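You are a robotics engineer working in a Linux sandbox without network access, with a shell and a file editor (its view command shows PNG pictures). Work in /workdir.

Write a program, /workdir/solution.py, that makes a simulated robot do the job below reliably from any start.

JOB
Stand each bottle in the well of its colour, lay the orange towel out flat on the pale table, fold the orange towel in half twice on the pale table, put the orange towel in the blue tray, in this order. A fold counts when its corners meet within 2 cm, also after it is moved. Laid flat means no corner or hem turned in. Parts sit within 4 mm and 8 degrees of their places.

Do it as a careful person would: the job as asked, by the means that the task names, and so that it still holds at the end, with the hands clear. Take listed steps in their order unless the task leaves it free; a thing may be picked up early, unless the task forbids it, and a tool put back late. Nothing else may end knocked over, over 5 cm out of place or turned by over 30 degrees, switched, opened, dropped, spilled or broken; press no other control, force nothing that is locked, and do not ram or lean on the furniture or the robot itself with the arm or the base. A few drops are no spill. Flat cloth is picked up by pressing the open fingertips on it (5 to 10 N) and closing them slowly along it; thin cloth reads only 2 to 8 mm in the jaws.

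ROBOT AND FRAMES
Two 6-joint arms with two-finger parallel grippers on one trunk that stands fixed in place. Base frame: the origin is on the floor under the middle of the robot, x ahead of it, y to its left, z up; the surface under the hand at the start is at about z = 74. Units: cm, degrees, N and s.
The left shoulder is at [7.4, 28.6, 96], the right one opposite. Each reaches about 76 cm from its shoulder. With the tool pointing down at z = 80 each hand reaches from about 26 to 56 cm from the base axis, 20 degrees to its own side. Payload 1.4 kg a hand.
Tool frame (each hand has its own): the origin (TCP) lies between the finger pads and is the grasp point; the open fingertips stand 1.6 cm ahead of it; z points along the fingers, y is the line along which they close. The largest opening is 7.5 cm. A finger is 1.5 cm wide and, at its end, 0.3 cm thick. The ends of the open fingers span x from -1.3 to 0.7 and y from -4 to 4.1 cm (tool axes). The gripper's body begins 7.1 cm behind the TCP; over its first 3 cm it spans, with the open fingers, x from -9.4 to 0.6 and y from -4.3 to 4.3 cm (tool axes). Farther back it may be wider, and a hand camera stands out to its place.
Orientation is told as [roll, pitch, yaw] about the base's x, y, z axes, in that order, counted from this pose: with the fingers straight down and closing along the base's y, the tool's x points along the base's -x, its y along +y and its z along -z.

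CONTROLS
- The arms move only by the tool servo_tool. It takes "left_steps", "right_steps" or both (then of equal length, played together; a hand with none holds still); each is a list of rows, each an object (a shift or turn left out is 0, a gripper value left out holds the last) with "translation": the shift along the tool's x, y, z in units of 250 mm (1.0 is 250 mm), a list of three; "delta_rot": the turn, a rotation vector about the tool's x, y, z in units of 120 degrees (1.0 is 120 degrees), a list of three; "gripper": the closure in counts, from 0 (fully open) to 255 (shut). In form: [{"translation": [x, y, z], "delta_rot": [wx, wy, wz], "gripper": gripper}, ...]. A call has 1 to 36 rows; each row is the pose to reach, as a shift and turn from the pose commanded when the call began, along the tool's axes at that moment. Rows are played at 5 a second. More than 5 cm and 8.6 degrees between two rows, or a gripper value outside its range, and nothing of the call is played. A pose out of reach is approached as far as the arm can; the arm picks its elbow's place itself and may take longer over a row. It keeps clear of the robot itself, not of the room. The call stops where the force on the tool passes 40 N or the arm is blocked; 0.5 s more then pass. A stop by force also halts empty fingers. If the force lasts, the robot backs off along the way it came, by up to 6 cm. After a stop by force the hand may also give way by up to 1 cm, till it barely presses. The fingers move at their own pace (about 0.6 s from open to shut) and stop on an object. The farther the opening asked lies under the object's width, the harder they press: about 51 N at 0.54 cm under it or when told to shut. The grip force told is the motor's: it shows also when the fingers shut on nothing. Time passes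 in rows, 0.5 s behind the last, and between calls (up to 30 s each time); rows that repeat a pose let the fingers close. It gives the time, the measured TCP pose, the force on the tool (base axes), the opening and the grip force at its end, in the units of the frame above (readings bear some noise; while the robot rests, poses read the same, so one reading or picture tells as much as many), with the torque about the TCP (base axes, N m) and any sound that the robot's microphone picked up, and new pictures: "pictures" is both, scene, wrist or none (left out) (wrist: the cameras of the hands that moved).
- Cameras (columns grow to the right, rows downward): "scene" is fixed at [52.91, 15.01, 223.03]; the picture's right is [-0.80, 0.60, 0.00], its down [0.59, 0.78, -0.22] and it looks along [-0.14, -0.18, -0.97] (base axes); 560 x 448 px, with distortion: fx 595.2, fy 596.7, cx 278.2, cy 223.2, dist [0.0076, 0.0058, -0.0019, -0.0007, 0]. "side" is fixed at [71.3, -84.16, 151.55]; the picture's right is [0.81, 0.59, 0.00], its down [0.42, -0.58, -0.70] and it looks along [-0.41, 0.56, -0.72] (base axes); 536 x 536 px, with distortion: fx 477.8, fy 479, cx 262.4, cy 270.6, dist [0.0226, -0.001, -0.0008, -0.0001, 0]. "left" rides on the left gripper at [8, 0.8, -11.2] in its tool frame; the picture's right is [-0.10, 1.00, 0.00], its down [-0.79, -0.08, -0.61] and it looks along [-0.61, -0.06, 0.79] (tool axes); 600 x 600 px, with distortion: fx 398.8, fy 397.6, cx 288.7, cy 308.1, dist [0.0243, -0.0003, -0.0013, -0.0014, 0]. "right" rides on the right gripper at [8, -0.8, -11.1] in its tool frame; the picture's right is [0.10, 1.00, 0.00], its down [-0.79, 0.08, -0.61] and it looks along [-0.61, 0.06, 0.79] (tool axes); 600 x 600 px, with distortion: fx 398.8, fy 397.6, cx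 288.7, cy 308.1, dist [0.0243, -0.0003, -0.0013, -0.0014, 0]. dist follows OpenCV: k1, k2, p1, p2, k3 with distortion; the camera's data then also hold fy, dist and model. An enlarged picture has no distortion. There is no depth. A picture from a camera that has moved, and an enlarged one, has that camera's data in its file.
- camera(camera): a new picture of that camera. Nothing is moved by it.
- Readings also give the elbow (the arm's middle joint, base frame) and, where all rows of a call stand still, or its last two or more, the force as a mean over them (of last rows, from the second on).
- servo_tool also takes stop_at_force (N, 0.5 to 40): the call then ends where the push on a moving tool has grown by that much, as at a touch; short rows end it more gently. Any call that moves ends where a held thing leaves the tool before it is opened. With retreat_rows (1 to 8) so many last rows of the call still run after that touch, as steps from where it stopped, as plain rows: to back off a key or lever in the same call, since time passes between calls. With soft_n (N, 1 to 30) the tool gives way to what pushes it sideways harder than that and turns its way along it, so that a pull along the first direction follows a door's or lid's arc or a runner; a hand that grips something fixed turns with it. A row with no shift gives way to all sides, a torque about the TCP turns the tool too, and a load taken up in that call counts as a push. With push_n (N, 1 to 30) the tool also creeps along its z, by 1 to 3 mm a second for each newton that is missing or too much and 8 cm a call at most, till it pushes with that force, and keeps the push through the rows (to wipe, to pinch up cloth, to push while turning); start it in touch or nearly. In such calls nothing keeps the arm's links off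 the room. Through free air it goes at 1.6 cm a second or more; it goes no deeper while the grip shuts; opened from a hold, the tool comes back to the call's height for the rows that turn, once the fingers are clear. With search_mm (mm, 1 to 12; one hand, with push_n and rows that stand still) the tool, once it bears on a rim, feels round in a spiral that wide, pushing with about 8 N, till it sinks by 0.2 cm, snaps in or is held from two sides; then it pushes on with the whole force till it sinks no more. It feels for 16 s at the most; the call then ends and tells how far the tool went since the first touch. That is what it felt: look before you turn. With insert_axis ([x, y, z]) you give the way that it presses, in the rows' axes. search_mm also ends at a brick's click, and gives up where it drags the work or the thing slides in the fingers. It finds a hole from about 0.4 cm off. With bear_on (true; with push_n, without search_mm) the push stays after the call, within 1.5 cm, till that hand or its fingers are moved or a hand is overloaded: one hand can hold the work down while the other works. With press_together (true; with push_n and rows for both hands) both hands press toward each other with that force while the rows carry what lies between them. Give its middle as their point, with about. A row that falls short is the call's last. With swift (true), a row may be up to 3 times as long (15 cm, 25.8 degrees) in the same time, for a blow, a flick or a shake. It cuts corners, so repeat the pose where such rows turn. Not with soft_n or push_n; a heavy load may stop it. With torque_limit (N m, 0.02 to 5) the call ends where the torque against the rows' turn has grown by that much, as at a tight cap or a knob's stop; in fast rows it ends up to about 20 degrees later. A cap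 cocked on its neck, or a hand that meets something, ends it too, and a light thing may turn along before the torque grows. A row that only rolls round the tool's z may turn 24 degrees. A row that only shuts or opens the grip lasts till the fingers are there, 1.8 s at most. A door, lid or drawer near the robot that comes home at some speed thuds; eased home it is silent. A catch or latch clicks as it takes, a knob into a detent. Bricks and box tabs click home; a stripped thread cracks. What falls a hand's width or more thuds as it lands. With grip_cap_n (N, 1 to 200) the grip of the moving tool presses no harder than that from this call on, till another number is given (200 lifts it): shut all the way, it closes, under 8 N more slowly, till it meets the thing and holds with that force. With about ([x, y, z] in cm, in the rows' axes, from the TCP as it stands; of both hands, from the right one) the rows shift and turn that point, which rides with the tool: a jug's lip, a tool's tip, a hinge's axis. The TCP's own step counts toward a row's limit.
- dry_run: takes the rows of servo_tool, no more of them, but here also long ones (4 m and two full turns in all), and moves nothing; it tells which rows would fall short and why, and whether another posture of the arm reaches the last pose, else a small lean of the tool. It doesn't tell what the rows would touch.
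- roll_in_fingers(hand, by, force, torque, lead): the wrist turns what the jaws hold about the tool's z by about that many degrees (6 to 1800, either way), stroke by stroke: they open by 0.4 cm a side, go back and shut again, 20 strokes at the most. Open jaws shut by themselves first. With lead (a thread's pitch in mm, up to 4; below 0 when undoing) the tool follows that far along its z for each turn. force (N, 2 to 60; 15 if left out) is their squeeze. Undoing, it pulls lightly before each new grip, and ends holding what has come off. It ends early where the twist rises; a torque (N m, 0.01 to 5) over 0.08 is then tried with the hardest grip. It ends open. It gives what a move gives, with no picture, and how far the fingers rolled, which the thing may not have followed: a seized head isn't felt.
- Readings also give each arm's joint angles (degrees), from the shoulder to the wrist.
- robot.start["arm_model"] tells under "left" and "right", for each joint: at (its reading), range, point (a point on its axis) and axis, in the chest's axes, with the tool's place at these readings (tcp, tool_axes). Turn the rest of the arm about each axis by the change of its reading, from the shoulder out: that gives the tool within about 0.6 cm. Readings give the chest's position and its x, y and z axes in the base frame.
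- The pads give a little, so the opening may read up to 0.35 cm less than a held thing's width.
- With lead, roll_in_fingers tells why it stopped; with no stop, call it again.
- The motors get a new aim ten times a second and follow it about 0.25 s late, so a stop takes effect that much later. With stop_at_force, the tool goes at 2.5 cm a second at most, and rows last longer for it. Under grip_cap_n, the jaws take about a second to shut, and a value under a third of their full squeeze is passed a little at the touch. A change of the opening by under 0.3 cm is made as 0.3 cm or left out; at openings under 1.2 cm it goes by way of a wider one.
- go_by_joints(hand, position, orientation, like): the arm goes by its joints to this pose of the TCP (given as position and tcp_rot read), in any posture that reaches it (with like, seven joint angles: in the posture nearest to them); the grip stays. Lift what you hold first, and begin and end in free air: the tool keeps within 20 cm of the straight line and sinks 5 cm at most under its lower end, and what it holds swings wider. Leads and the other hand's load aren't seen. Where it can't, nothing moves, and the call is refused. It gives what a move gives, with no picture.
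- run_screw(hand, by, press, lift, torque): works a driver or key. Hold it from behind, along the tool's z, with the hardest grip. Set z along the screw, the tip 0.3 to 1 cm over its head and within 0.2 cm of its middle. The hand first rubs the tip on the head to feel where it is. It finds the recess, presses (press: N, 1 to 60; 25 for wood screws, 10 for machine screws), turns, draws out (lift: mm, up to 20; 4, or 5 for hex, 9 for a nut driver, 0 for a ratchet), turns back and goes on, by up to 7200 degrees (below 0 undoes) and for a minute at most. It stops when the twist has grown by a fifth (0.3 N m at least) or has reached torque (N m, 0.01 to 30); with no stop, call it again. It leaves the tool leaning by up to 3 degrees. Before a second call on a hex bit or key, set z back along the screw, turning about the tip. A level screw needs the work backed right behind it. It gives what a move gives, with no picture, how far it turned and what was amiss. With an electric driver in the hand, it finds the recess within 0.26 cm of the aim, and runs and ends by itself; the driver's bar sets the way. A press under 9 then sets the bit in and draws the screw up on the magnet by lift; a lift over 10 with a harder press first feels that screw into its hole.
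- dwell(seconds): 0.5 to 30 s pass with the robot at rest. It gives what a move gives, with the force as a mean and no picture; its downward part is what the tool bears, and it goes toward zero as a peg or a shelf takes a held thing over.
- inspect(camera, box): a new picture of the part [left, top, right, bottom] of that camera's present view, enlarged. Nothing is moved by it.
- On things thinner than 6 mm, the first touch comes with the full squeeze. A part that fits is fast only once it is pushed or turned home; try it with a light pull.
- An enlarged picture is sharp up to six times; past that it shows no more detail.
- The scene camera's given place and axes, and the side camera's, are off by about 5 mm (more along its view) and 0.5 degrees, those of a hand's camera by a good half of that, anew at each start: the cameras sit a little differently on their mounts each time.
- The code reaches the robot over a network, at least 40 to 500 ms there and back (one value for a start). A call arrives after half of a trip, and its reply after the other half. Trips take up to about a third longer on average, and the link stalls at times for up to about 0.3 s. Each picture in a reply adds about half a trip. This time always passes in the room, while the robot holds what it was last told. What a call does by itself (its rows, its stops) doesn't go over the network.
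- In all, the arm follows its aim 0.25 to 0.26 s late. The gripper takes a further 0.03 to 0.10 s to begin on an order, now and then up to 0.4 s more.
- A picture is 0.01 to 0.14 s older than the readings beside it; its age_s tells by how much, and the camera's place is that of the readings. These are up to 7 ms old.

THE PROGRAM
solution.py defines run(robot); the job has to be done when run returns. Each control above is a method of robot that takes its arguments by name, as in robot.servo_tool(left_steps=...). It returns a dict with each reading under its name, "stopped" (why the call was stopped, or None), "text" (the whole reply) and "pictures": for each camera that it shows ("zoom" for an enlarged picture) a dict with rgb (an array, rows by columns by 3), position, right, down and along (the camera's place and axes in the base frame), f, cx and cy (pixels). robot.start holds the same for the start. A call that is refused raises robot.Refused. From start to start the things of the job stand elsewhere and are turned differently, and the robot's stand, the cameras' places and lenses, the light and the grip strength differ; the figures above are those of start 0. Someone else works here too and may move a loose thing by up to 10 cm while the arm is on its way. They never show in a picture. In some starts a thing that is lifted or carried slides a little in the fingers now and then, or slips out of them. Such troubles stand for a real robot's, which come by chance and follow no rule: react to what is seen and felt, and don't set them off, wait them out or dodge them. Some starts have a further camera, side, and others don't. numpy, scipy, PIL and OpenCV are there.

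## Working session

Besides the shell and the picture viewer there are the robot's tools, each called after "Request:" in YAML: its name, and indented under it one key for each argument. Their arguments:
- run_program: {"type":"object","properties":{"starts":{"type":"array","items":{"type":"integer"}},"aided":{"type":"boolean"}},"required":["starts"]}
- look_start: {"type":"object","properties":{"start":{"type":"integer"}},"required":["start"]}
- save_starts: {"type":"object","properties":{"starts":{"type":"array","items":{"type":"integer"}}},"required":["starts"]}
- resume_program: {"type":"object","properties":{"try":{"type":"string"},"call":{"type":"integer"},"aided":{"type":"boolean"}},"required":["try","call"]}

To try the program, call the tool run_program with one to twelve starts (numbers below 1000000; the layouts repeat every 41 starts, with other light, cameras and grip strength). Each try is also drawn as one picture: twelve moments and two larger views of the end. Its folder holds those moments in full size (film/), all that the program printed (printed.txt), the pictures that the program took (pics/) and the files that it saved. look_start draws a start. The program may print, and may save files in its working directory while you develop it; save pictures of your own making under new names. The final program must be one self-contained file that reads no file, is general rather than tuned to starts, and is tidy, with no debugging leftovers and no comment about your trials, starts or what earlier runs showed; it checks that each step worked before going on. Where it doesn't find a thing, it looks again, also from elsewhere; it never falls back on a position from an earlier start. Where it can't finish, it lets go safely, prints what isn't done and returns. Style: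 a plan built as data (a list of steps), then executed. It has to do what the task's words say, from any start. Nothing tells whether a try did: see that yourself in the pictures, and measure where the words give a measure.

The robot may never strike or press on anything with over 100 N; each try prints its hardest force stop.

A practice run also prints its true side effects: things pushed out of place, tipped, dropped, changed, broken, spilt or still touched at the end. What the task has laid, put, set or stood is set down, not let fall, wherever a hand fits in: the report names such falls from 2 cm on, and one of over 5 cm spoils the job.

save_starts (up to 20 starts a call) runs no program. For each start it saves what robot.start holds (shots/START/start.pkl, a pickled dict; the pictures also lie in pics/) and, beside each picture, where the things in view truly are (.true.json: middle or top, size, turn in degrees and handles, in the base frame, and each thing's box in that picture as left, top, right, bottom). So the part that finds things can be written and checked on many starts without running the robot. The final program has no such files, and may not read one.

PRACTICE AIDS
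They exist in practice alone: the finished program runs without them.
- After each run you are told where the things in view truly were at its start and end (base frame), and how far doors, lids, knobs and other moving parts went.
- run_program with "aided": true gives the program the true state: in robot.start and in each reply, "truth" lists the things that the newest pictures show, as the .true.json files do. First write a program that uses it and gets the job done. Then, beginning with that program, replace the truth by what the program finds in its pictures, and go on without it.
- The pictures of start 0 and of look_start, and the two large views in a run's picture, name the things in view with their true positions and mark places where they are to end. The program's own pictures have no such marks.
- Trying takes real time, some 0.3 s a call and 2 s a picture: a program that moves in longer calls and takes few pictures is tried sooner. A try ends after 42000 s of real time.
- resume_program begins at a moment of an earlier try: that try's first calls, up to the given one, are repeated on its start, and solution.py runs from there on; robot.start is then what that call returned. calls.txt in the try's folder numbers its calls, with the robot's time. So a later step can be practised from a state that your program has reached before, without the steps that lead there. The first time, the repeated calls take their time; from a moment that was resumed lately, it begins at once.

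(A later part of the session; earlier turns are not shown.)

View /workdir/viz/a.jpg

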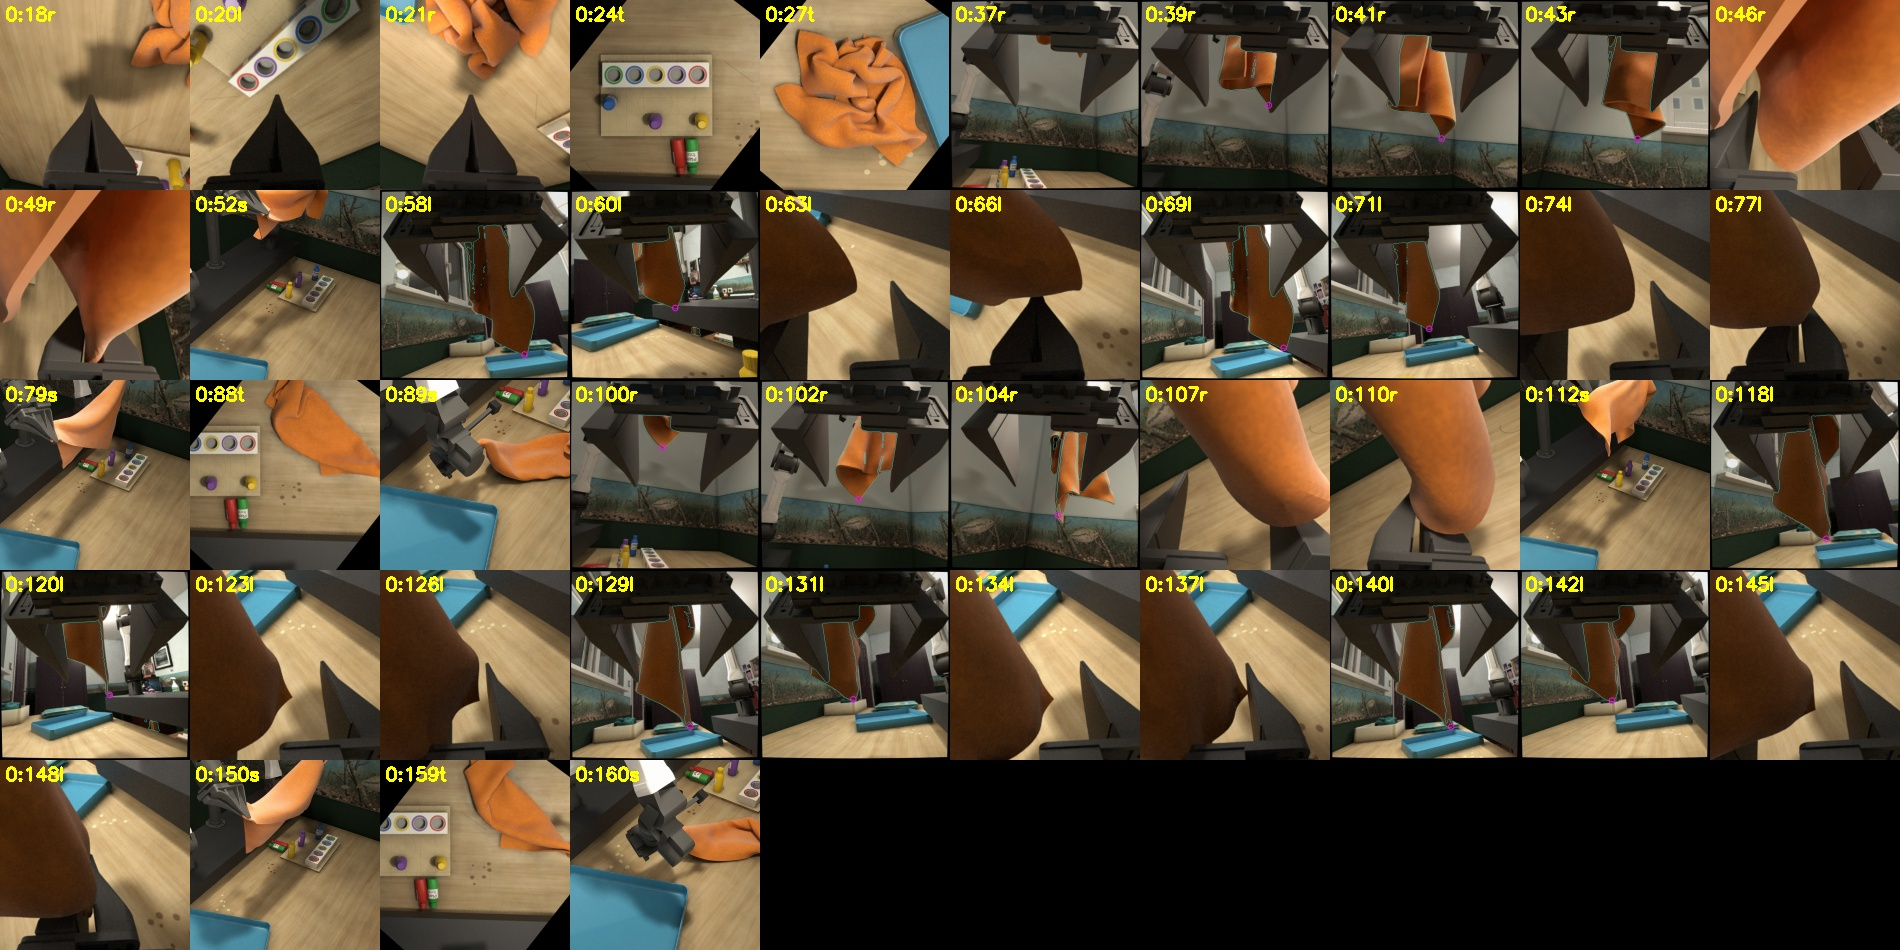

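```bash
cd /workdir; ls; wc -l src/*.py; cat src/p1_base.py
```

```text
dev
pics
runs
shots
solution.py
src
src_bak050
src_bak055
src_bak056
src_bak058
src_bak059
src_bak060
src_bak061
start0
viz
     1 src/all.py
    77 src/dbg.py
    22 src/e1.py
    22 src/e2.py
    26 src/e3.py
    74 src/lib0.py
   105 src/old_p6.py
   516 src/p1_base.py
   190 src/p2_reach.py
   150 src/p3_calibrate.py
   289 src/p4_see.py
   332 src/p5_bottles.py
   122 src/p6_towel_see.py
   197 src/p7_cloth.py
   754 src/p8_towel.py
    84 src/p9_job.py
    13 src/res.py
    57 src/t1.py
    14 src/t10.py
    11 src/t11.py
    23 src/t12.py
    29 src/t13.py
     5 src/t14.py
     9 src/t15.py
    19 src/t16.py
     7 src/t17.py
     5 src/t18.py
     5 src/t19.py
    27 src/t2.py
    30 src/t20.py
    26 src/t21.py
    42 src/t22.py
    40 src/t23.py
    38 src/t24.py
    21 src/t25.py
    19 src/t26.py
    19 src/t27.py
    22 src/t28.py
     5 src/t29.py
    40 src/t3.py
    15 src/t30.py
    42 src/t4.py
    40 src/t5.py
    35 src/t6.py
    37 src/t7.py
    19 src/t8.py
    15 src/t9.py
     2 src/tb.py
    29 src/tcommon.py
    30 src/tfold.py
     2 src/tt.py
  3753 total
"""Stand five bottles in their wells, then flatten, fold and put away a towel.

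All lengths are in cm and all angles in degrees, in the robot's base frame.
The arms are first calibrated against the scene camera, using the grain of the table.
run() then builds the plan as a list of steps and carries it out, checking each step.
"""
import contextlib
import itertools
from collections import Counter, namedtuple
from functools import partial

import cv2
import numpy as np
from scipy.ndimage import gaussian_filter1d, minimum_filter1d
from scipy.optimize import least_squares, linear_sum_assignment
from scipy.spatial.transform import Rotation

TABLE_Z = 74.0
UP = np.array([0.0, 0.0, 1.0])
HANDS = {"left": 1, "right": -1}
FINGERS_DOWN = np.diag([-1.0, 1.0, -1.0])
FULL_OPENING = 7.5
FINGERTIP = np.array([-0.1, 0.0, 1.6])
WRIST = np.array([-4.4, 0.0, -16.63])
UPPER_ARM, FOREARM, FOREARM_BEND, WRIST_LINK = 26.4, 25.224, 13.76, 7.4
JOINT_RANGE = np.array([[-140, 140], [-88, 118], [20, 175], [-88, 88], [-88, 88], [-118, 118]])
# The wrist follows only while it is bent by no more than this beyond the elbow.
WRIST_OVER_ELBOW = 39.0
TRAVEL_Z = 88.0

Pose = namedtuple("Pose", "p R")


class Trouble(Exception):
    """An attempt did not go as planned."""


# ---------------------------------------------------------------- geometry

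def turn(axes, degrees):
    return Rotation.from_euler(axes, degrees, degrees=True).as_matrix()


def turn_by(vector):
    turns = Rotation.from_rotvec(np.reshape(vector, (-1, 3)), degrees=True)
    return turns.as_matrix().reshape(*np.shape(vector), 3)


def turn_vector(matrix):
    return Rotation.from_matrix(matrix).as_rotvec(degrees=True)


def norm(v):
    return np.linalg.norm(v, axis=-1)


def unit(v):
    return np.asarray(v, float) / np.maximum(norm(v), 1e-9)[..., None]


def heading(degrees):
    a = np.radians(degrees)
    return np.stack([np.cos(a), np.sin(a), 0 * a], -1)


def bearing(v):
    return np.degrees(np.arctan2(v[..., 1], v[..., 0]))


def wrapped(degrees):
    return (degrees + 180) % 360 - 180


def at_height(p, z):
    p = np.asarray(p, float)
    return np.stack([p[..., 0], p[..., 1], 0 * p[..., 0] + z], -1)


def attitude(yaw, lean=0.0, side=0.0):
    """Axes of a tool turned by yaw, whose fingers lean toward yaw and to the left of that."""
    yaw, lean, side = np.broadcast_arrays(yaw, lean, side)
    return (turn_by(yaw[..., None] * UP) @ turn_by(np.stack([side, -lean, 0 * yaw], -1))
            @ FINGERS_DOWN)


def yaw_of(R):
    M = R @ FINGERS_DOWN
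    return np.degrees(np.arctan2(M[..., 1, 0] - M[..., 0, 1], M[..., 0, 0] + M[..., 1, 1]))


def combinations(*values):
    return np.array(list(itertools.product(*values)), float).T


def tip_pose(tip, R):
    return Pose(np.asarray(tip, float) - R @ FINGERTIP, R)


def frame(origin, facing):
    return Pose(np.asarray(origin, float), turn("z", facing))


def shifted(pose, by):
    return Pose(pose.p + by, pose.R)


def placed(pose, points):
    return pose.p + np.asarray(points, float) @ pose.R.T


def chosen(poses, index):
    return Pose(poses.p[index], poses.R[index])


def stacked(poses):
    return Pose(*map(np.array, zip(*poses)))


def local(pose, points):
    return (points - pose.p) @ pose.R


def circle(radius, z=0.0, count=24):
    return radius * heading(np.arange(count) * 360 / count) + z * UP


def rectangle(length, width):
    return np.array([[1, 1, 0], [-1, 1, 0], [-1, -1, 0], [1, -1, 0]]) * [length / 2, width / 2, 0]


# ---------------------------------------------------------------- arm model

def shoulder(hand):
    return np.array([6.0, 30.0 * HANDS[hand], 96.0])


def skeleton(hand, q):
    """The elbow, the forearm's end, the wrist's motor and the tool's pose at joint angles q."""
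    pitch = q[..., 1] + q[..., 2] + q[..., 3] - 180
    out = heading(q[..., 0])

    def link(length, degrees):
        a = np.radians(degrees)[..., None]
        return length * (np.sin(a) * out + np.cos(a) * UP)

    elbow = shoulder(hand) + 2 * out + link(UPPER_ARM, q[..., 1])
    end = elbow + link(FOREARM, q[..., 1] + q[..., 2] - FOREARM_BEND)
    wrist = end - link(WRIST_LINK, pitch)
    R = (turn_by(q[..., :1] * UP) @ turn_by(np.multiply.outer(pitch, [0, 1, 0]))
         @ turn_by(q[..., 4:5] * [1, 0, 0]) @ turn_by(q[..., 5:] * UP) @ FINGERS_DOWN)
    return elbow, end, wrist + link(6.3, pitch + 90), Pose(wrist - R @ WRIST, R)


def forward(hand, q):
    return skeleton(hand, np.asarray(q, float))[3]


def inverse(hand, pose):
    """Joint angles for a pose; one that is too far away gives a straight elbow."""
    w = pose.p + pose.R @ WRIST - shoulder(hand)
    swing = bearing(w)
    M = turn_by(-swing[..., None] * UP) @ pose.R @ FINGERS_DOWN
    pitch = np.arctan2(M[..., 0, 2], M[..., 2, 2])
    tilt = -np.arcsin(np.clip(M[..., 1, 2], -1, 1))
    roll = np.arctan2(M[..., 1, 0], M[..., 1, 1])
    r = norm(w[..., :2]) + WRIST_LINK * np.sin(pitch) - 2
    z = w[..., 2] + WRIST_LINK * np.cos(pitch)
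    cosine = (r * r + z * z - UPPER_ARM ** 2 - FOREARM ** 2) / (2 * UPPER_ARM * FOREARM)
    bend = np.arccos(np.clip(cosine, -1, 1))
    lift = np.arctan2(r, z) - np.arctan2(FOREARM * np.sin(bend), UPPER_ARM + FOREARM * np.cos(bend))
    bend = bend + np.radians(FOREARM_BEND)
    return np.degrees(np.stack(
        [np.radians(swing), lift, bend, np.pi + pitch - lift - bend, tilt, roll], -1))


def joint_slack(q):
    """Degrees left before the first joint comes to its end; below 0 is out of reach."""
    return np.minimum(np.minimum(q - JOINT_RANGE[:, 0], JOINT_RANGE[:, 1] - q).min(-1),
                      WRIST_OVER_ELBOW + q[..., 2] - q[..., 3])


def joint_errors(q, errors):
    """True minus read joint angles: six zero offsets, and the sag of four joints."""
    lift, fore, pitch, tilt = np.radians(
        [q[..., 1], q[..., 1] + q[..., 2] - FOREARM_BEND, q[..., 1:4].sum(-1) - 180, q[..., 4]])
    lever = np.sin(fore) - 0.35 * np.sin(pitch)
    load = np.stack([0 * lift, (np.sin(lift) + lever) / 2, lever, -np.sin(pitch),
                     -np.sin(tilt) * np.cos(pitch), 0 * lift], -1)
    return errors[:6] + load * np.r_[0, errors[6:10], 0]


# Six joint offsets, four sags, and the shift and turn of the hand camera on its mount.
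USUAL_ERRORS = np.r_[np.zeros(6), 0, 0.45, 0.55, 0.13, np.zeros(6)]
ERROR_SPREAD = np.r_[1.2, 0.7, 0.9, 2, 2, 2, [0.25] * 4, [0.22] * 3, [0.25] * 3]


class Arm:
    """One arm: converts between true poses and those that its motors read and are told."""

    def __init__(self, hand, reading):
        self.hand = hand
        self.errors = USUAL_ERRORS
        self.take(reading)
        self.told = self.read
        view = View.of(reading["pictures"][hand])
        self.mount = Pose(local(self.read, view.pose.p), self.read.R.T @ view.pose.R)
        self.camera = View(view.rgb, view.K, self.mount)

    def take(self, reading):
        self.read = Pose(np.array(reading[self.hand + "_position"], float),
                         turn("xyz", reading[self.hand + "_tcp_rot"]) @ FINGERS_DOWN)
        self.opening = reading[self.hand + "_grip_width"]
        self.force = np.array(reading[self.hand + "_force"], float)

    def truly(self, pose, errors=None):
        q = inverse(self.hand, pose)
        return forward(self.hand, q + joint_errors(q, self.errors if errors is None else errors))

    def joints_for(self, pose):
        q = inverse(self.hand, pose)
        return q - joint_errors(q, self.errors)

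    def slack(self, pose):
        return joint_slack(self.joints_for(pose))

    def command(self, pose):
        """The pose to tell the motors so that the tool truly comes to this one, or nearest."""
        q = self.joints_for(pose)
        bend = max(0, JOINT_RANGE[2, 0] - q[2], (q[3] - q[2] - WRIST_OVER_ELBOW) / 1.5)
        q[1:4] += [-bend / 2, bend, -bend / 2]
        return forward(self.hand, np.clip(q, *(JOINT_RANGE + [0.3, -0.3]).T))

    def camera_pose(self, read, errors):
        tool = self.truly(read, errors)
        return Pose(tool.p + tool.R @ (self.mount.p + errors[10:13]),
                    tool.R @ turn_by(errors[13:16]) @ self.mount.R)

    @property
    def pose(self):
        return self.truly(self.read)

    @property
    def aim(self):
        return self.truly(self.told)

    @property
    def tip(self):
        return placed(self.pose, FINGERTIP)

    def between(self, a, b, fractions):
        """Poses on the way from a to b: straight where the joints allow it."""
        t = np.asarray(fractions)[:, None]
        line = a.p + t * (b.p - a.p)
        straight = Pose(line, a.R @ turn_by(t * turn_vector(a.R.T @ b.R)))
        qa, qb = inverse(self.hand, a), inverse(self.hand, b)
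        swung = forward(self.hand, qa + t * (qb - qa))
        least = min(0.2, joint_slack(qa), joint_slack(qb)) - 0.1
        for way in (straight, Pose(line, swung.R)):
            if joint_slack(inverse(self.hand, way)).min() >= least:
                return way
        return swung


# ---------------------------------------------------------------- pictures

class Grid:
    """A level raster: its rows run along x and its columns along y."""

    def __init__(self, low, high, step):
        self.low, self.step = np.array(low[:2], float), step
        self.shape = tuple(np.ceil((np.array(high[:2]) - self.low) / step).astype(int))

    @classmethod
    def around(cls, centre, radius, step):
        return cls(np.asarray(centre) - radius, np.asarray(centre) + radius, step)

    def point(self, cells, z=TABLE_Z):
        return at_height(self.low + self.step * np.asarray(cells, float), z)

    def points(self, z=TABLE_Z):
        return self.point(np.moveaxis(np.indices(self.shape), 0, -1), z)

    def corners(self, z=TABLE_Z):
        return self.point(np.array([[0, 0], [0, 1], [1, 1], [1, 0]]) * self.shape, z)

    def pixel(self, points):
        return ((np.asarray(points)[..., :2] - self.low) / self.step)[..., ::-1]


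class View:
    """A picture freed of distortion, with the pose of its camera."""

    def __init__(self, rgb, K, pose):
        self.rgb, self.K, self.pose = rgb, K, pose
        self.balance = np.ones(3)

    @classmethod
    def of(cls, picture):
        K = np.array([[picture["f"], 0, picture["cx"]],
                      [0, picture.get("fy", picture["f"]), picture["cy"]], [0, 0, 1]], float)
        rgb = np.ascontiguousarray(picture["rgb"], np.uint8)
        if picture.get("dist") is not None:
            rgb = cv2.undistort(rgb, K, np.array(picture["dist"], float))
        axes = np.array([picture[k] for k in ("right", "down", "along")], float).T
        return cls(rgb, K, Pose(np.array(picture["position"], float), axes))

    def pixel(self, points):
        seen = local(self.pose, np.asarray(points, float)) @ self.K.T
        return seen[..., :2] / np.maximum(seen[..., 2:], 1e-3)

    def ray(self, pixels):
        return at_height(pixels, 1) @ np.linalg.inv(self.K).T @ self.pose.R.T

    def point(self, pixels, z):
        ray = self.ray(pixels)
        return self.pose.p + ray * (z - self.pose.p[2]) / np.minimum(ray[..., 2:], -1e-3)

    def table_points(self):
        return self.point(np.indices(self.rgb.shape[1::-1]).T, TABLE_Z)

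    def shows(self, points, border=0):
        px = self.pixel(points)
        return np.all((px >= border) & (px < np.array(self.rgb.shape[1::-1]) - 1 - border), -1)

    def from_above(self, image, grid, z=TABLE_Z):
        """The image, as it falls on a grid at height z."""
        H = self.K @ self.pose.R.T @ np.c_[[0, grid.step, 0], [grid.step, 0, 0],
                                           grid.point([0, 0], z) - self.pose.p]
        flat = cv2.warpPerspective(image, H, grid.shape[::-1],
                                   flags=cv2.INTER_LINEAR | cv2.WARP_INVERSE_MAP)
        rows, columns = np.ogrid[:grid.shape[0], :grid.shape[1]]
        flat[H[2, 0] * columns + H[2, 1] * rows + H[2, 2] < 1] = 0
        return flat


def sample(image, pixels):
    pixels = np.asarray(pixels, np.float32)
    flat = pixels.reshape(-1, pixels.shape[-2] if pixels.ndim > 1 else 1, 2)
    values = cv2.remap(np.asarray(image, np.float32), flat, None, cv2.INTER_LINEAR)
    return values.reshape(pixels.shape[:-1] + image.shape[2:])


def blurred(image, sigma):
    return cv2.GaussianBlur(np.asarray(image, np.float32), (0, 0), sigma)


def morph(mask, operation, radius):
    disc = cv2.getStructuringElement(cv2.MORPH_ELLIPSE, (2 * radius + 1,) * 2)
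    return cv2.morphologyEx(mask.astype(np.uint8), operation, disc) > 0


def hull_mask(shape, pixels):
    mask = np.zeros(shape[:2], np.uint8)
    corners = np.round(np.clip(pixels, -9000, 9000)).astype(np.int32).reshape(-1, 2)
    return cv2.fillConvexPoly(mask, cv2.convexHull(corners), 1) > 0


def patches(mask, least=1):
    """The connected parts of a mask with at least so many pixels, the largest first."""
    count, labels, stats, _ = cv2.connectedComponentsWithStats(mask.astype(np.uint8))
    areas = stats[:, cv2.CC_STAT_AREA]
    return [labels == k for k in 1 + np.argsort(-areas[1:count])[:12] if areas[k] >= least]


# ---------------------------------------------------------------- the robot

OUT_OF_REACH = "out of reach"


class Rig:
    """The robot's controls in terms of true poses and calibrated views."""

    def __init__(self, robot):
        self.robot = robot
        self.arms = {hand: Arm(hand, robot.start) for hand in HANDS}
        self.scene = View.of(robot.start["pictures"]["scene"])
        self.balance = {camera: np.ones(3) for camera in ("scene", *HANDS)}

    def call(self, control, **arguments):
        try:
            reply = getattr(self.robot, control)(**arguments)
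        except self.robot.Refused as refusal:
            raise Trouble(f"{control} was refused: {refusal}") from None
        for arm in self.arms.values():
            if arm.hand + "_position" in reply:
                arm.take(reply)
        return reply

    def look(self, points):
        """An enlarged scene picture that takes in these points."""
        px = self.scene.pixel(points)
        size = np.array(self.scene.rgb.shape[1::-1])
        span = size * np.clip((np.ptp(px, axis=0) / size).max(), 1 / 6, 1)
        corner = np.clip((px.min(0) + px.max(0) - span) / 2, 0, size - span)
        if span[0] > 0.9 * size[0]:
            picture = self.call("camera", camera="scene")["pictures"]["scene"]
        else:
            box = [int(v) for v in (*corner, *(corner + span))]
            picture = self.call("inspect", camera="scene", box=box)["pictures"]["zoom"]
        view = View.of(picture)
        view.pose, view.balance = self.scene.pose, self.balance["scene"]
        dbg_view(self, view, "scene")  #dbg
        return view

    def look_around(self, centre, radius):
        return self.look(centre + circle(radius))

    def hand_view(self, hand):
        view = View.of(self.call("camera", camera=hand)["pictures"][hand])
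        arm = self.arms[hand]
        view.pose, view.balance = arm.camera_pose(arm.read, arm.errors), self.balance[hand]
        dbg_view(self, view, hand)  #dbg
        return view

    def commands(self, ways, speed):
        """For each hand, the poses to tell it row by row so that it passes its waypoints."""
        rows = {hand: [] for hand in ways}
        now = {hand: self.arms[hand].told for hand in ways}

        def told(hand, goal, count):
            arm = self.arms[hand]
            return arm.between(now[hand], arm.command(goal), np.linspace(0, 1, count + 1))

        def excess(leg):
            angles = norm(turn_vector(leg.R[:-1].transpose(0, 2, 1) @ leg.R[1:]))
            return max(norm(np.diff(leg.p, axis=0)).max() / min(speed / 5, 4.8), angles.max() / 8.3)

        for goals in zip(*ways.values()):
            count = 12
            for attempt in range(6):
                legs = [told(hand, goal, count) for hand, goal in zip(ways, goals)]
                worst = max(map(excess, legs))
                if attempt and worst <= 1:
                    break
                count = max(1, int(np.ceil(count * worst)))
            for hand, leg in zip(ways, legs):
                rows[hand] += [Pose(p, R) for p, R in zip(leg.p[1:], leg.R[1:])]
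                now[hand] = rows[hand][-1]
        return rows

    def steps(self, hand, poses, openings=None):
        origin = self.arms[hand].told
        steps = [{"translation": (local(origin, pose.p) / 25).tolist(),
                  "delta_rot": (turn_vector(origin.R.T @ pose.R) / 120).tolist()} for pose in poses]
        for step, opening in zip(steps, [] if openings is None else openings):
            step["gripper"] = int(round(255 * np.clip(1 - opening / FULL_OPENING, 0, 1)))
        return steps

    def move(self, ways, speed=23.0, opening=None, rest=0, loaded=False, **options):
        """Lead hands through their waypoints together; gives the reason if that was cut short.

        opening is one width for all rows, or a list of widths for the first rows.
        loaded tells that the hands press or pull, and so may rest away from their aim.
        """
        rows = self.commands(ways, speed)
        count = max(len(next(iter(rows.values()))), np.size(opening)) + rest
        rows = {hand: poses + poses[-1:] * (count - len(poses)) for hand, poses in rows.items()}
        if opening is not None:
            opening = np.pad(np.atleast_1d(opening), (0, count), "edge")
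        for first in range(0, count, 36):
            part = slice(first, first + 36)
            widths = None if opening is None else opening[part]
            steps = {hand + "_steps": self.steps(hand, rows[hand][part], widths) for hand in rows}
            reply = self.call("servo_tool", **steps, **options)
            stopped = OUT_OF_REACH if OUT_OF_REACH in reply["text"] else reply["stopped"]
            for hand in rows:
                arm, goal = self.arms[hand], rows[hand][part][-1]
                if norm(arm.read.p - goal.p) > 1.5 and not (stopped or loaded or options):
                    self.call("dwell", seconds=0.8)
                dbg_move(self, hand, goal, reply, options)  #dbg
                missed = (norm(arm.read.p - goal.p) > 0.45
                          or norm(turn_vector(goal.R.T @ arm.read.R)) > 1.5)
                unturned = norm(turn_vector(goal.R.T @ arm.told.R)) < 1
                if stopped or "push_n" in options or missed and not loaded:
                    arm.told = Pose(arm.read.p, goal.R if options and unturned else arm.read.R)
                else:
                    arm.told = goal
            if stopped:
                return stopped
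        return None

    def travel(self, ways, **options):
        """A move that has to run to its end."""
        stopped = self.move(ways, **options)
        if stopped:
            raise Trouble(stopped)

    def go(self, hand, *poses, **options):
        self.travel({hand: poses}, **options)

    def settle(self, hand, goal, tolerance):
        """Make up for what friction and sag leave between a hand and its goal, short of a touch."""
        arm = self.arms[hand]
        for _ in range(4):
            miss, twist = goal.p - arm.pose.p, turn_vector(goal.R @ arm.pose.R.T)
            there = norm(miss * [1, 1, 0.5]) < tolerance and norm(twist) < 12 * tolerance
            if there or miss[2] < -0.25 and arm.force[2] > 5:
                break
            self.go(hand, Pose(arm.aim.p + 0.8 * miss, turn_by(0.6 * twist) @ arm.aim.R))

    def set_jaws(self, hands, opening, **options):
        return self.move({hand: [self.arms[hand].aim] for hand in hands}, opening=opening,
                         **options)

    def allows(self, hand, poses):
        """Whether the robot's own check finds these poses in reach, one after the other."""
        arm = self.arms[hand]
        steps = self.steps(hand, [arm.command(pose) for pose in poses])
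        try:
            text = self.call("dry_run", **{hand + "_steps": steps})["text"]
        except Trouble:
            return False
        dbg("dry run", poses[-1].p, text)  #dbg
        return "fall short" not in text
```

```bash
cd /workdir; cat src/p7_cloth.py
```

```text
# ---------------------------------------------------------------- handling cloth

EMPTY_JAWS = 0.12
SPLAY = 36.0
TILTS = combinations(*[range(-105, 106, 15)] * 3).T
TILTS = TILTS[norm(TILTS) <= 106]
PLATE_BERTH = OWN_BODY[0]._replace(rounding=1.5)

# One finger pins the cloth at the anchor. The other starts outside it, lower by the tilt, and
# sweeps along the bearing inward. Without drift, both sweep toward each other.
Pinch = namedtuple("Pinch", "anchor inward opening tilt drift", defaults=[1])


def best_pair(poses, costs):
    """The least cost for one or both hands, and the pose or row of poses that each takes for it."""
    if len(poses) == 1:
        (hand, total), = costs.items()
        return total.min(), {hand: chosen(poses[hand], total.argmin())}
    few = {hand: np.argsort(costs[hand])[:90] for hand in HANDS}
    (left, radii), (right, _) = (arm_balls(hand, chosen(poses[hand], few[hand]), HAND_ROOM)
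                                 for hand in HANDS)
    gap = norm(left[:, None, ..., :7, None, :] - right[..., None, :7, :]) - radii[:7, None] - radii[:7]
    total = (costs["left"][few["left"], None] + costs["right"][few["right"]]
             + tightness(gap.reshape(*gap.shape[:2], -1).min(-1)))
    picks = np.unravel_index(total.argmin(), total.shape)
    return total.min(), {hand: chosen(poses[hand], few[hand][k]) for hand, k in zip(HANDS, picks)}


def to_inner_finger(pinch, R):
    return R[..., 1] * np.sign(R[..., 1] @ heading(pinch.inward))[..., None]


def closed_to(pinch, pose, width):
    """The pose at which jaws that have closed to this width keep to the anchor and to the table."""
    drift = pinch.drift * (pinch.opening - width) / 2
    return shifted(pose, drift * to_inner_finger(pinch, pose.R) * [1, 1, -1])


def plan_pinches(rig, pinches, obstacles, freedom, then=None, yaws=(90, -90), leans=range(-36, 43, 6)):
    """The cost and the hands' poses for their pinches.

    freedom tells how far the jaws may turn, and then gives each hand a motion that is to follow.
    """
    off, flip, lean = combinations(freedom * np.arange(-2, 3) / 1.5, yaws, leans)
    poses, costs, obstacles = {}, {}, obstacles + [PLATE_BERTH]
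    for hand, pinch in pinches.items():
        R = (attitude(pinch.inward + flip + off, 0, -np.sign(flip) * pinch.tilt)
             @ turn_by(np.outer(lean, [0, -1, 0])))
        tips = pinch.anchor - pinch.opening / 2 * to_inner_finger(pinch, R)
        # A leaning finger stands on one corner of its end.
        tips += 0.5 * R[..., 0] * np.clip(3 * R[:, 2:, 0], -1, 1)
        poses[hand] = low = tip_pose(tips, R)
        other = rig.arms[opposite(hand)].aim if len(pinches) == 1 else None
        costs[hand] = (off / freedom) ** 2 + (lean / 25) ** 2 + sum(
            awkwardness(rig, hand, shifted(low, z * UP), obstacles, pinch.opening, other) / 2
            for z in (0, 7, TRAVEL_Z - pinch.anchor[2]))
        if then:
            later = awkwardness(rig, hand, joined(then[hand], low), obstacles)
            change = np.hypot(np.subtract.outer(off + flip, off + flip), np.subtract.outer(lean, lean))
            costs[hand] += np.minimum((later + (change / 20) ** 2).min(1), 30)
    return best_pair(poses, costs)


def hover(rig, poses, obstacles, opening):
    """Bring open hands a little over their poses, from above."""
    approach(rig, {hand: aloft(pose) for hand, pose in poses.items()}, obstacles, opening=opening)
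    rig.travel({hand: [shifted(pose, z * UP) for z in (7, 5)] for hand, pose in poses.items()})


def gather(rig, pinches, poses, last=0.0):
    """Press open fingertips on the cloth, and close them along it to the last width."""
    opening = pinches[next(iter(poses))].opening
    widths = np.r_[[opening] * 4, np.arange(opening, max(last, 1.2), -0.5), last]
    # Rows in which a hand stands still would each wait for the fingers.
    ways = {hand: [shifted(closed_to(pinches[hand], pose, width), 0.12 * (1 - k % 2) * pose.R[:, 0])
                   for k, width in enumerate(widths)] for hand, pose in poses.items()}
    down = unit(sum(-UP @ pose.R for pose in poses.values()))
    if rig.move(ways, opening=widths, push_n=6, insert_axis=down.tolist()):
        rig.set_jaws(poses, last, push_n=6, insert_axis=down.tolist())


def pinch_cloth(rig, pinches, poses, together=False):
    """Pinch cloth up from above; gives the point of it that each hand pinned."""
    rig.travel({hand: [shifted(pose, z * UP) for z in (2.5, 1, 0)] for hand, pose in poses.items()},
               loaded=True)
    for group in [poses] if together else [{hand: pose} for hand, pose in poses.items()]:
        gather(rig, pinches, group)
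    pinned = {hand: rig.arms[hand].tip for hand in poses}
    rig.travel({hand: [Pose(rig.arms[hand].pose.p + 3.5 * UP, pose.R)]
                for hand, pose in poses.items()}, speed=8)
    check_hold(rig, poses)
    return pinned


def holding(rig):
    return [hand for hand, arm in rig.arms.items() if EMPTY_JAWS < arm.opening < 3]


def check_hold(rig, hands):
    for hand in hands:
        if hand not in holding(rig):
            raise Trouble(f"the {hand} hand holds no cloth")


def pursue(rig, ways, **options):
    """Lead hands through their waypoints, going on where a pose between two of them falls short."""
    hand = next(iter(ways))
    for _ in range(4):
        path = stacked([rig.arms[hand].aim] + ways[hand]).p
        stopped = rig.move(ways, **options)
        if stopped != OUT_OF_REACH:
            break
        away = norm(path - rig.arms[hand].pose.p)
        passed = np.argmin(away[:-1] + away[1:] - norm(np.diff(path, axis=0)))
        ways = {name: way[passed:] for name, way in ways.items()}
    return stopped


def carry(rig, stations, obstacles, pitching=0.5, **options):
    """Lead held cloth through stations.

    A station is ({hand: the fingertip's place with the tool's axes}, how far these may turn).
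    pitching is what a turn about the line between the hands costs, as against other turns.
    """
    poses = {hand: arm.aim for hand, arm in rig.arms.items()}
    ways, obstacles = {hand: [] for hand in stations[0][0]}, obstacles + [PLATE_BERTH]
    for tips, freedom in stations:
        between = unit(tips["left"].p - tips["right"].p) if len(tips) > 1 else np.zeros(3)
        turned = (norm(TILTS) ** 2 + (pitching - 1) * (TILTS @ between) ** 2) / freedom ** 2
        choices, costs = {}, {}
        for hand, tip in tips.items():
            choices[hand] = tip_pose(tip.p, turn_by(TILTS) @ tip.R)
            motion = norm(inverse(hand, choices[hand]) - inverse(hand, poses[hand]))
            other = None if len(tips) > 1 else poses[opposite(hand)]
            costs[hand] = (turned + (motion / 120) ** 2
                           + awkwardness(rig, hand, choices[hand], obstacles, other=other))
        cost, best = best_pair(choices, costs)
        dbg("  carry", [(h[0], tips[h].p, turn_vector(best[h].R @ tips[h].R.T).round()) for h in tips], cost)  #dbg
        if np.isinf(cost):
            raise Trouble("the cloth cannot be carried there")
        poses.update(best)
        for hand in tips:
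            ways[hand].append(best[hand])
    stopped = pursue(rig, ways, loaded=len(ways) > 1, **options)
    if stopped and (stopped == OUT_OF_REACH or "stop_at_force" not in options):
        raise Trouble(stopped)
    check_hold(rig, ways)


def station(yaws, line, ahead, height, span, splay, freedom, lean=0.0):
    """Hands over a line on the table; splay turns their jaws toward the corners' diagonals.

    ahead, height, splay and lean are for both hands alike, or pairs for the left and the right one.
    """
    rows = np.transpose(np.broadcast_arrays(ahead, [span / 2, -span / 2], height, splay, lean))
    return {hand: Pose(placed(line, row[:3]),
                       line.R @ turn("y", -row[4]) @ attitude(yaws[hand] + HANDS[hand] * row[3]))
            for hand, row in zip(HANDS, rows) if hand in yaws}, freedom


def paired(hand, own, other):
    """A hand's own value and the other hand's, as a pair for the left and the right one."""
    return (own, other) if hand == "left" else (other, own)


def yaw_to_cloth(pinch, pose):
    return 90 * np.sign(wrapped(yaw_of(pose.R) - pinch.inward))


def let_go(rig, outward, obstacles, dabs=()):
    """Open the jaws with the inner fingers at rest, and leave each the way that its hem points.

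    On their way these fingers dab the hem down, at the given distances.
    """
    aims, widths = {hand: rig.arms[hand].aim for hand in outward}, np.arange(1.5, 5.6)

    def leg(hand, width, along, rise):
        aim = aims[hand]
        drift = aim.R[:, 1] * np.sign(aim.R[:, 1] @ outward[hand])
        pose = shifted(aim, drift * (width - 0.5) / 2 + along * outward[hand] + rise * UP)
        lowest = placed(pose, FINGERTIP)[2] - abs(drift[2]) * width / 2
        return shifted(pose, max(TABLE_Z + 0.9 - lowest, 0) * UP)

    def room_along(hand, way):
        return min(clearance(hand, stacked(way), obstacles + [PLATE_BERTH], widths[-1]).min(), 0.3)

    rig.move({hand: [leg(hand, w, 0, 0) for w in widths] for hand in aims}, opening=widths, loaded=True)
    # A hem that is to be dabbed at its very end is first left free to spring open.
    path = [(0, 2.2), (dabs[0] - 1, 1)] if dabs and dabs[0] > 1 else []
    path += [(at + 0.2 * k, rise) for at in dabs for k, rise in enumerate((0.2, -1.1, -1.1, 0.3))]
    path += [(dabs[-1] + 1, 2), (dabs[-1] + 1.2, 4)] if dabs else [(0.6, 0.3), (1, 2), (1.5, 4)]
    rig.move({hand: max(([leg(hand, widths[-1], share * along, rise) for along, rise in path]
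                         for share in (1, 0.5, 0)), key=partial(room_along, hand)) for hand in aims},
             speed=8, loaded=True)
    raise_hands(rig, obstacles, outward)
```

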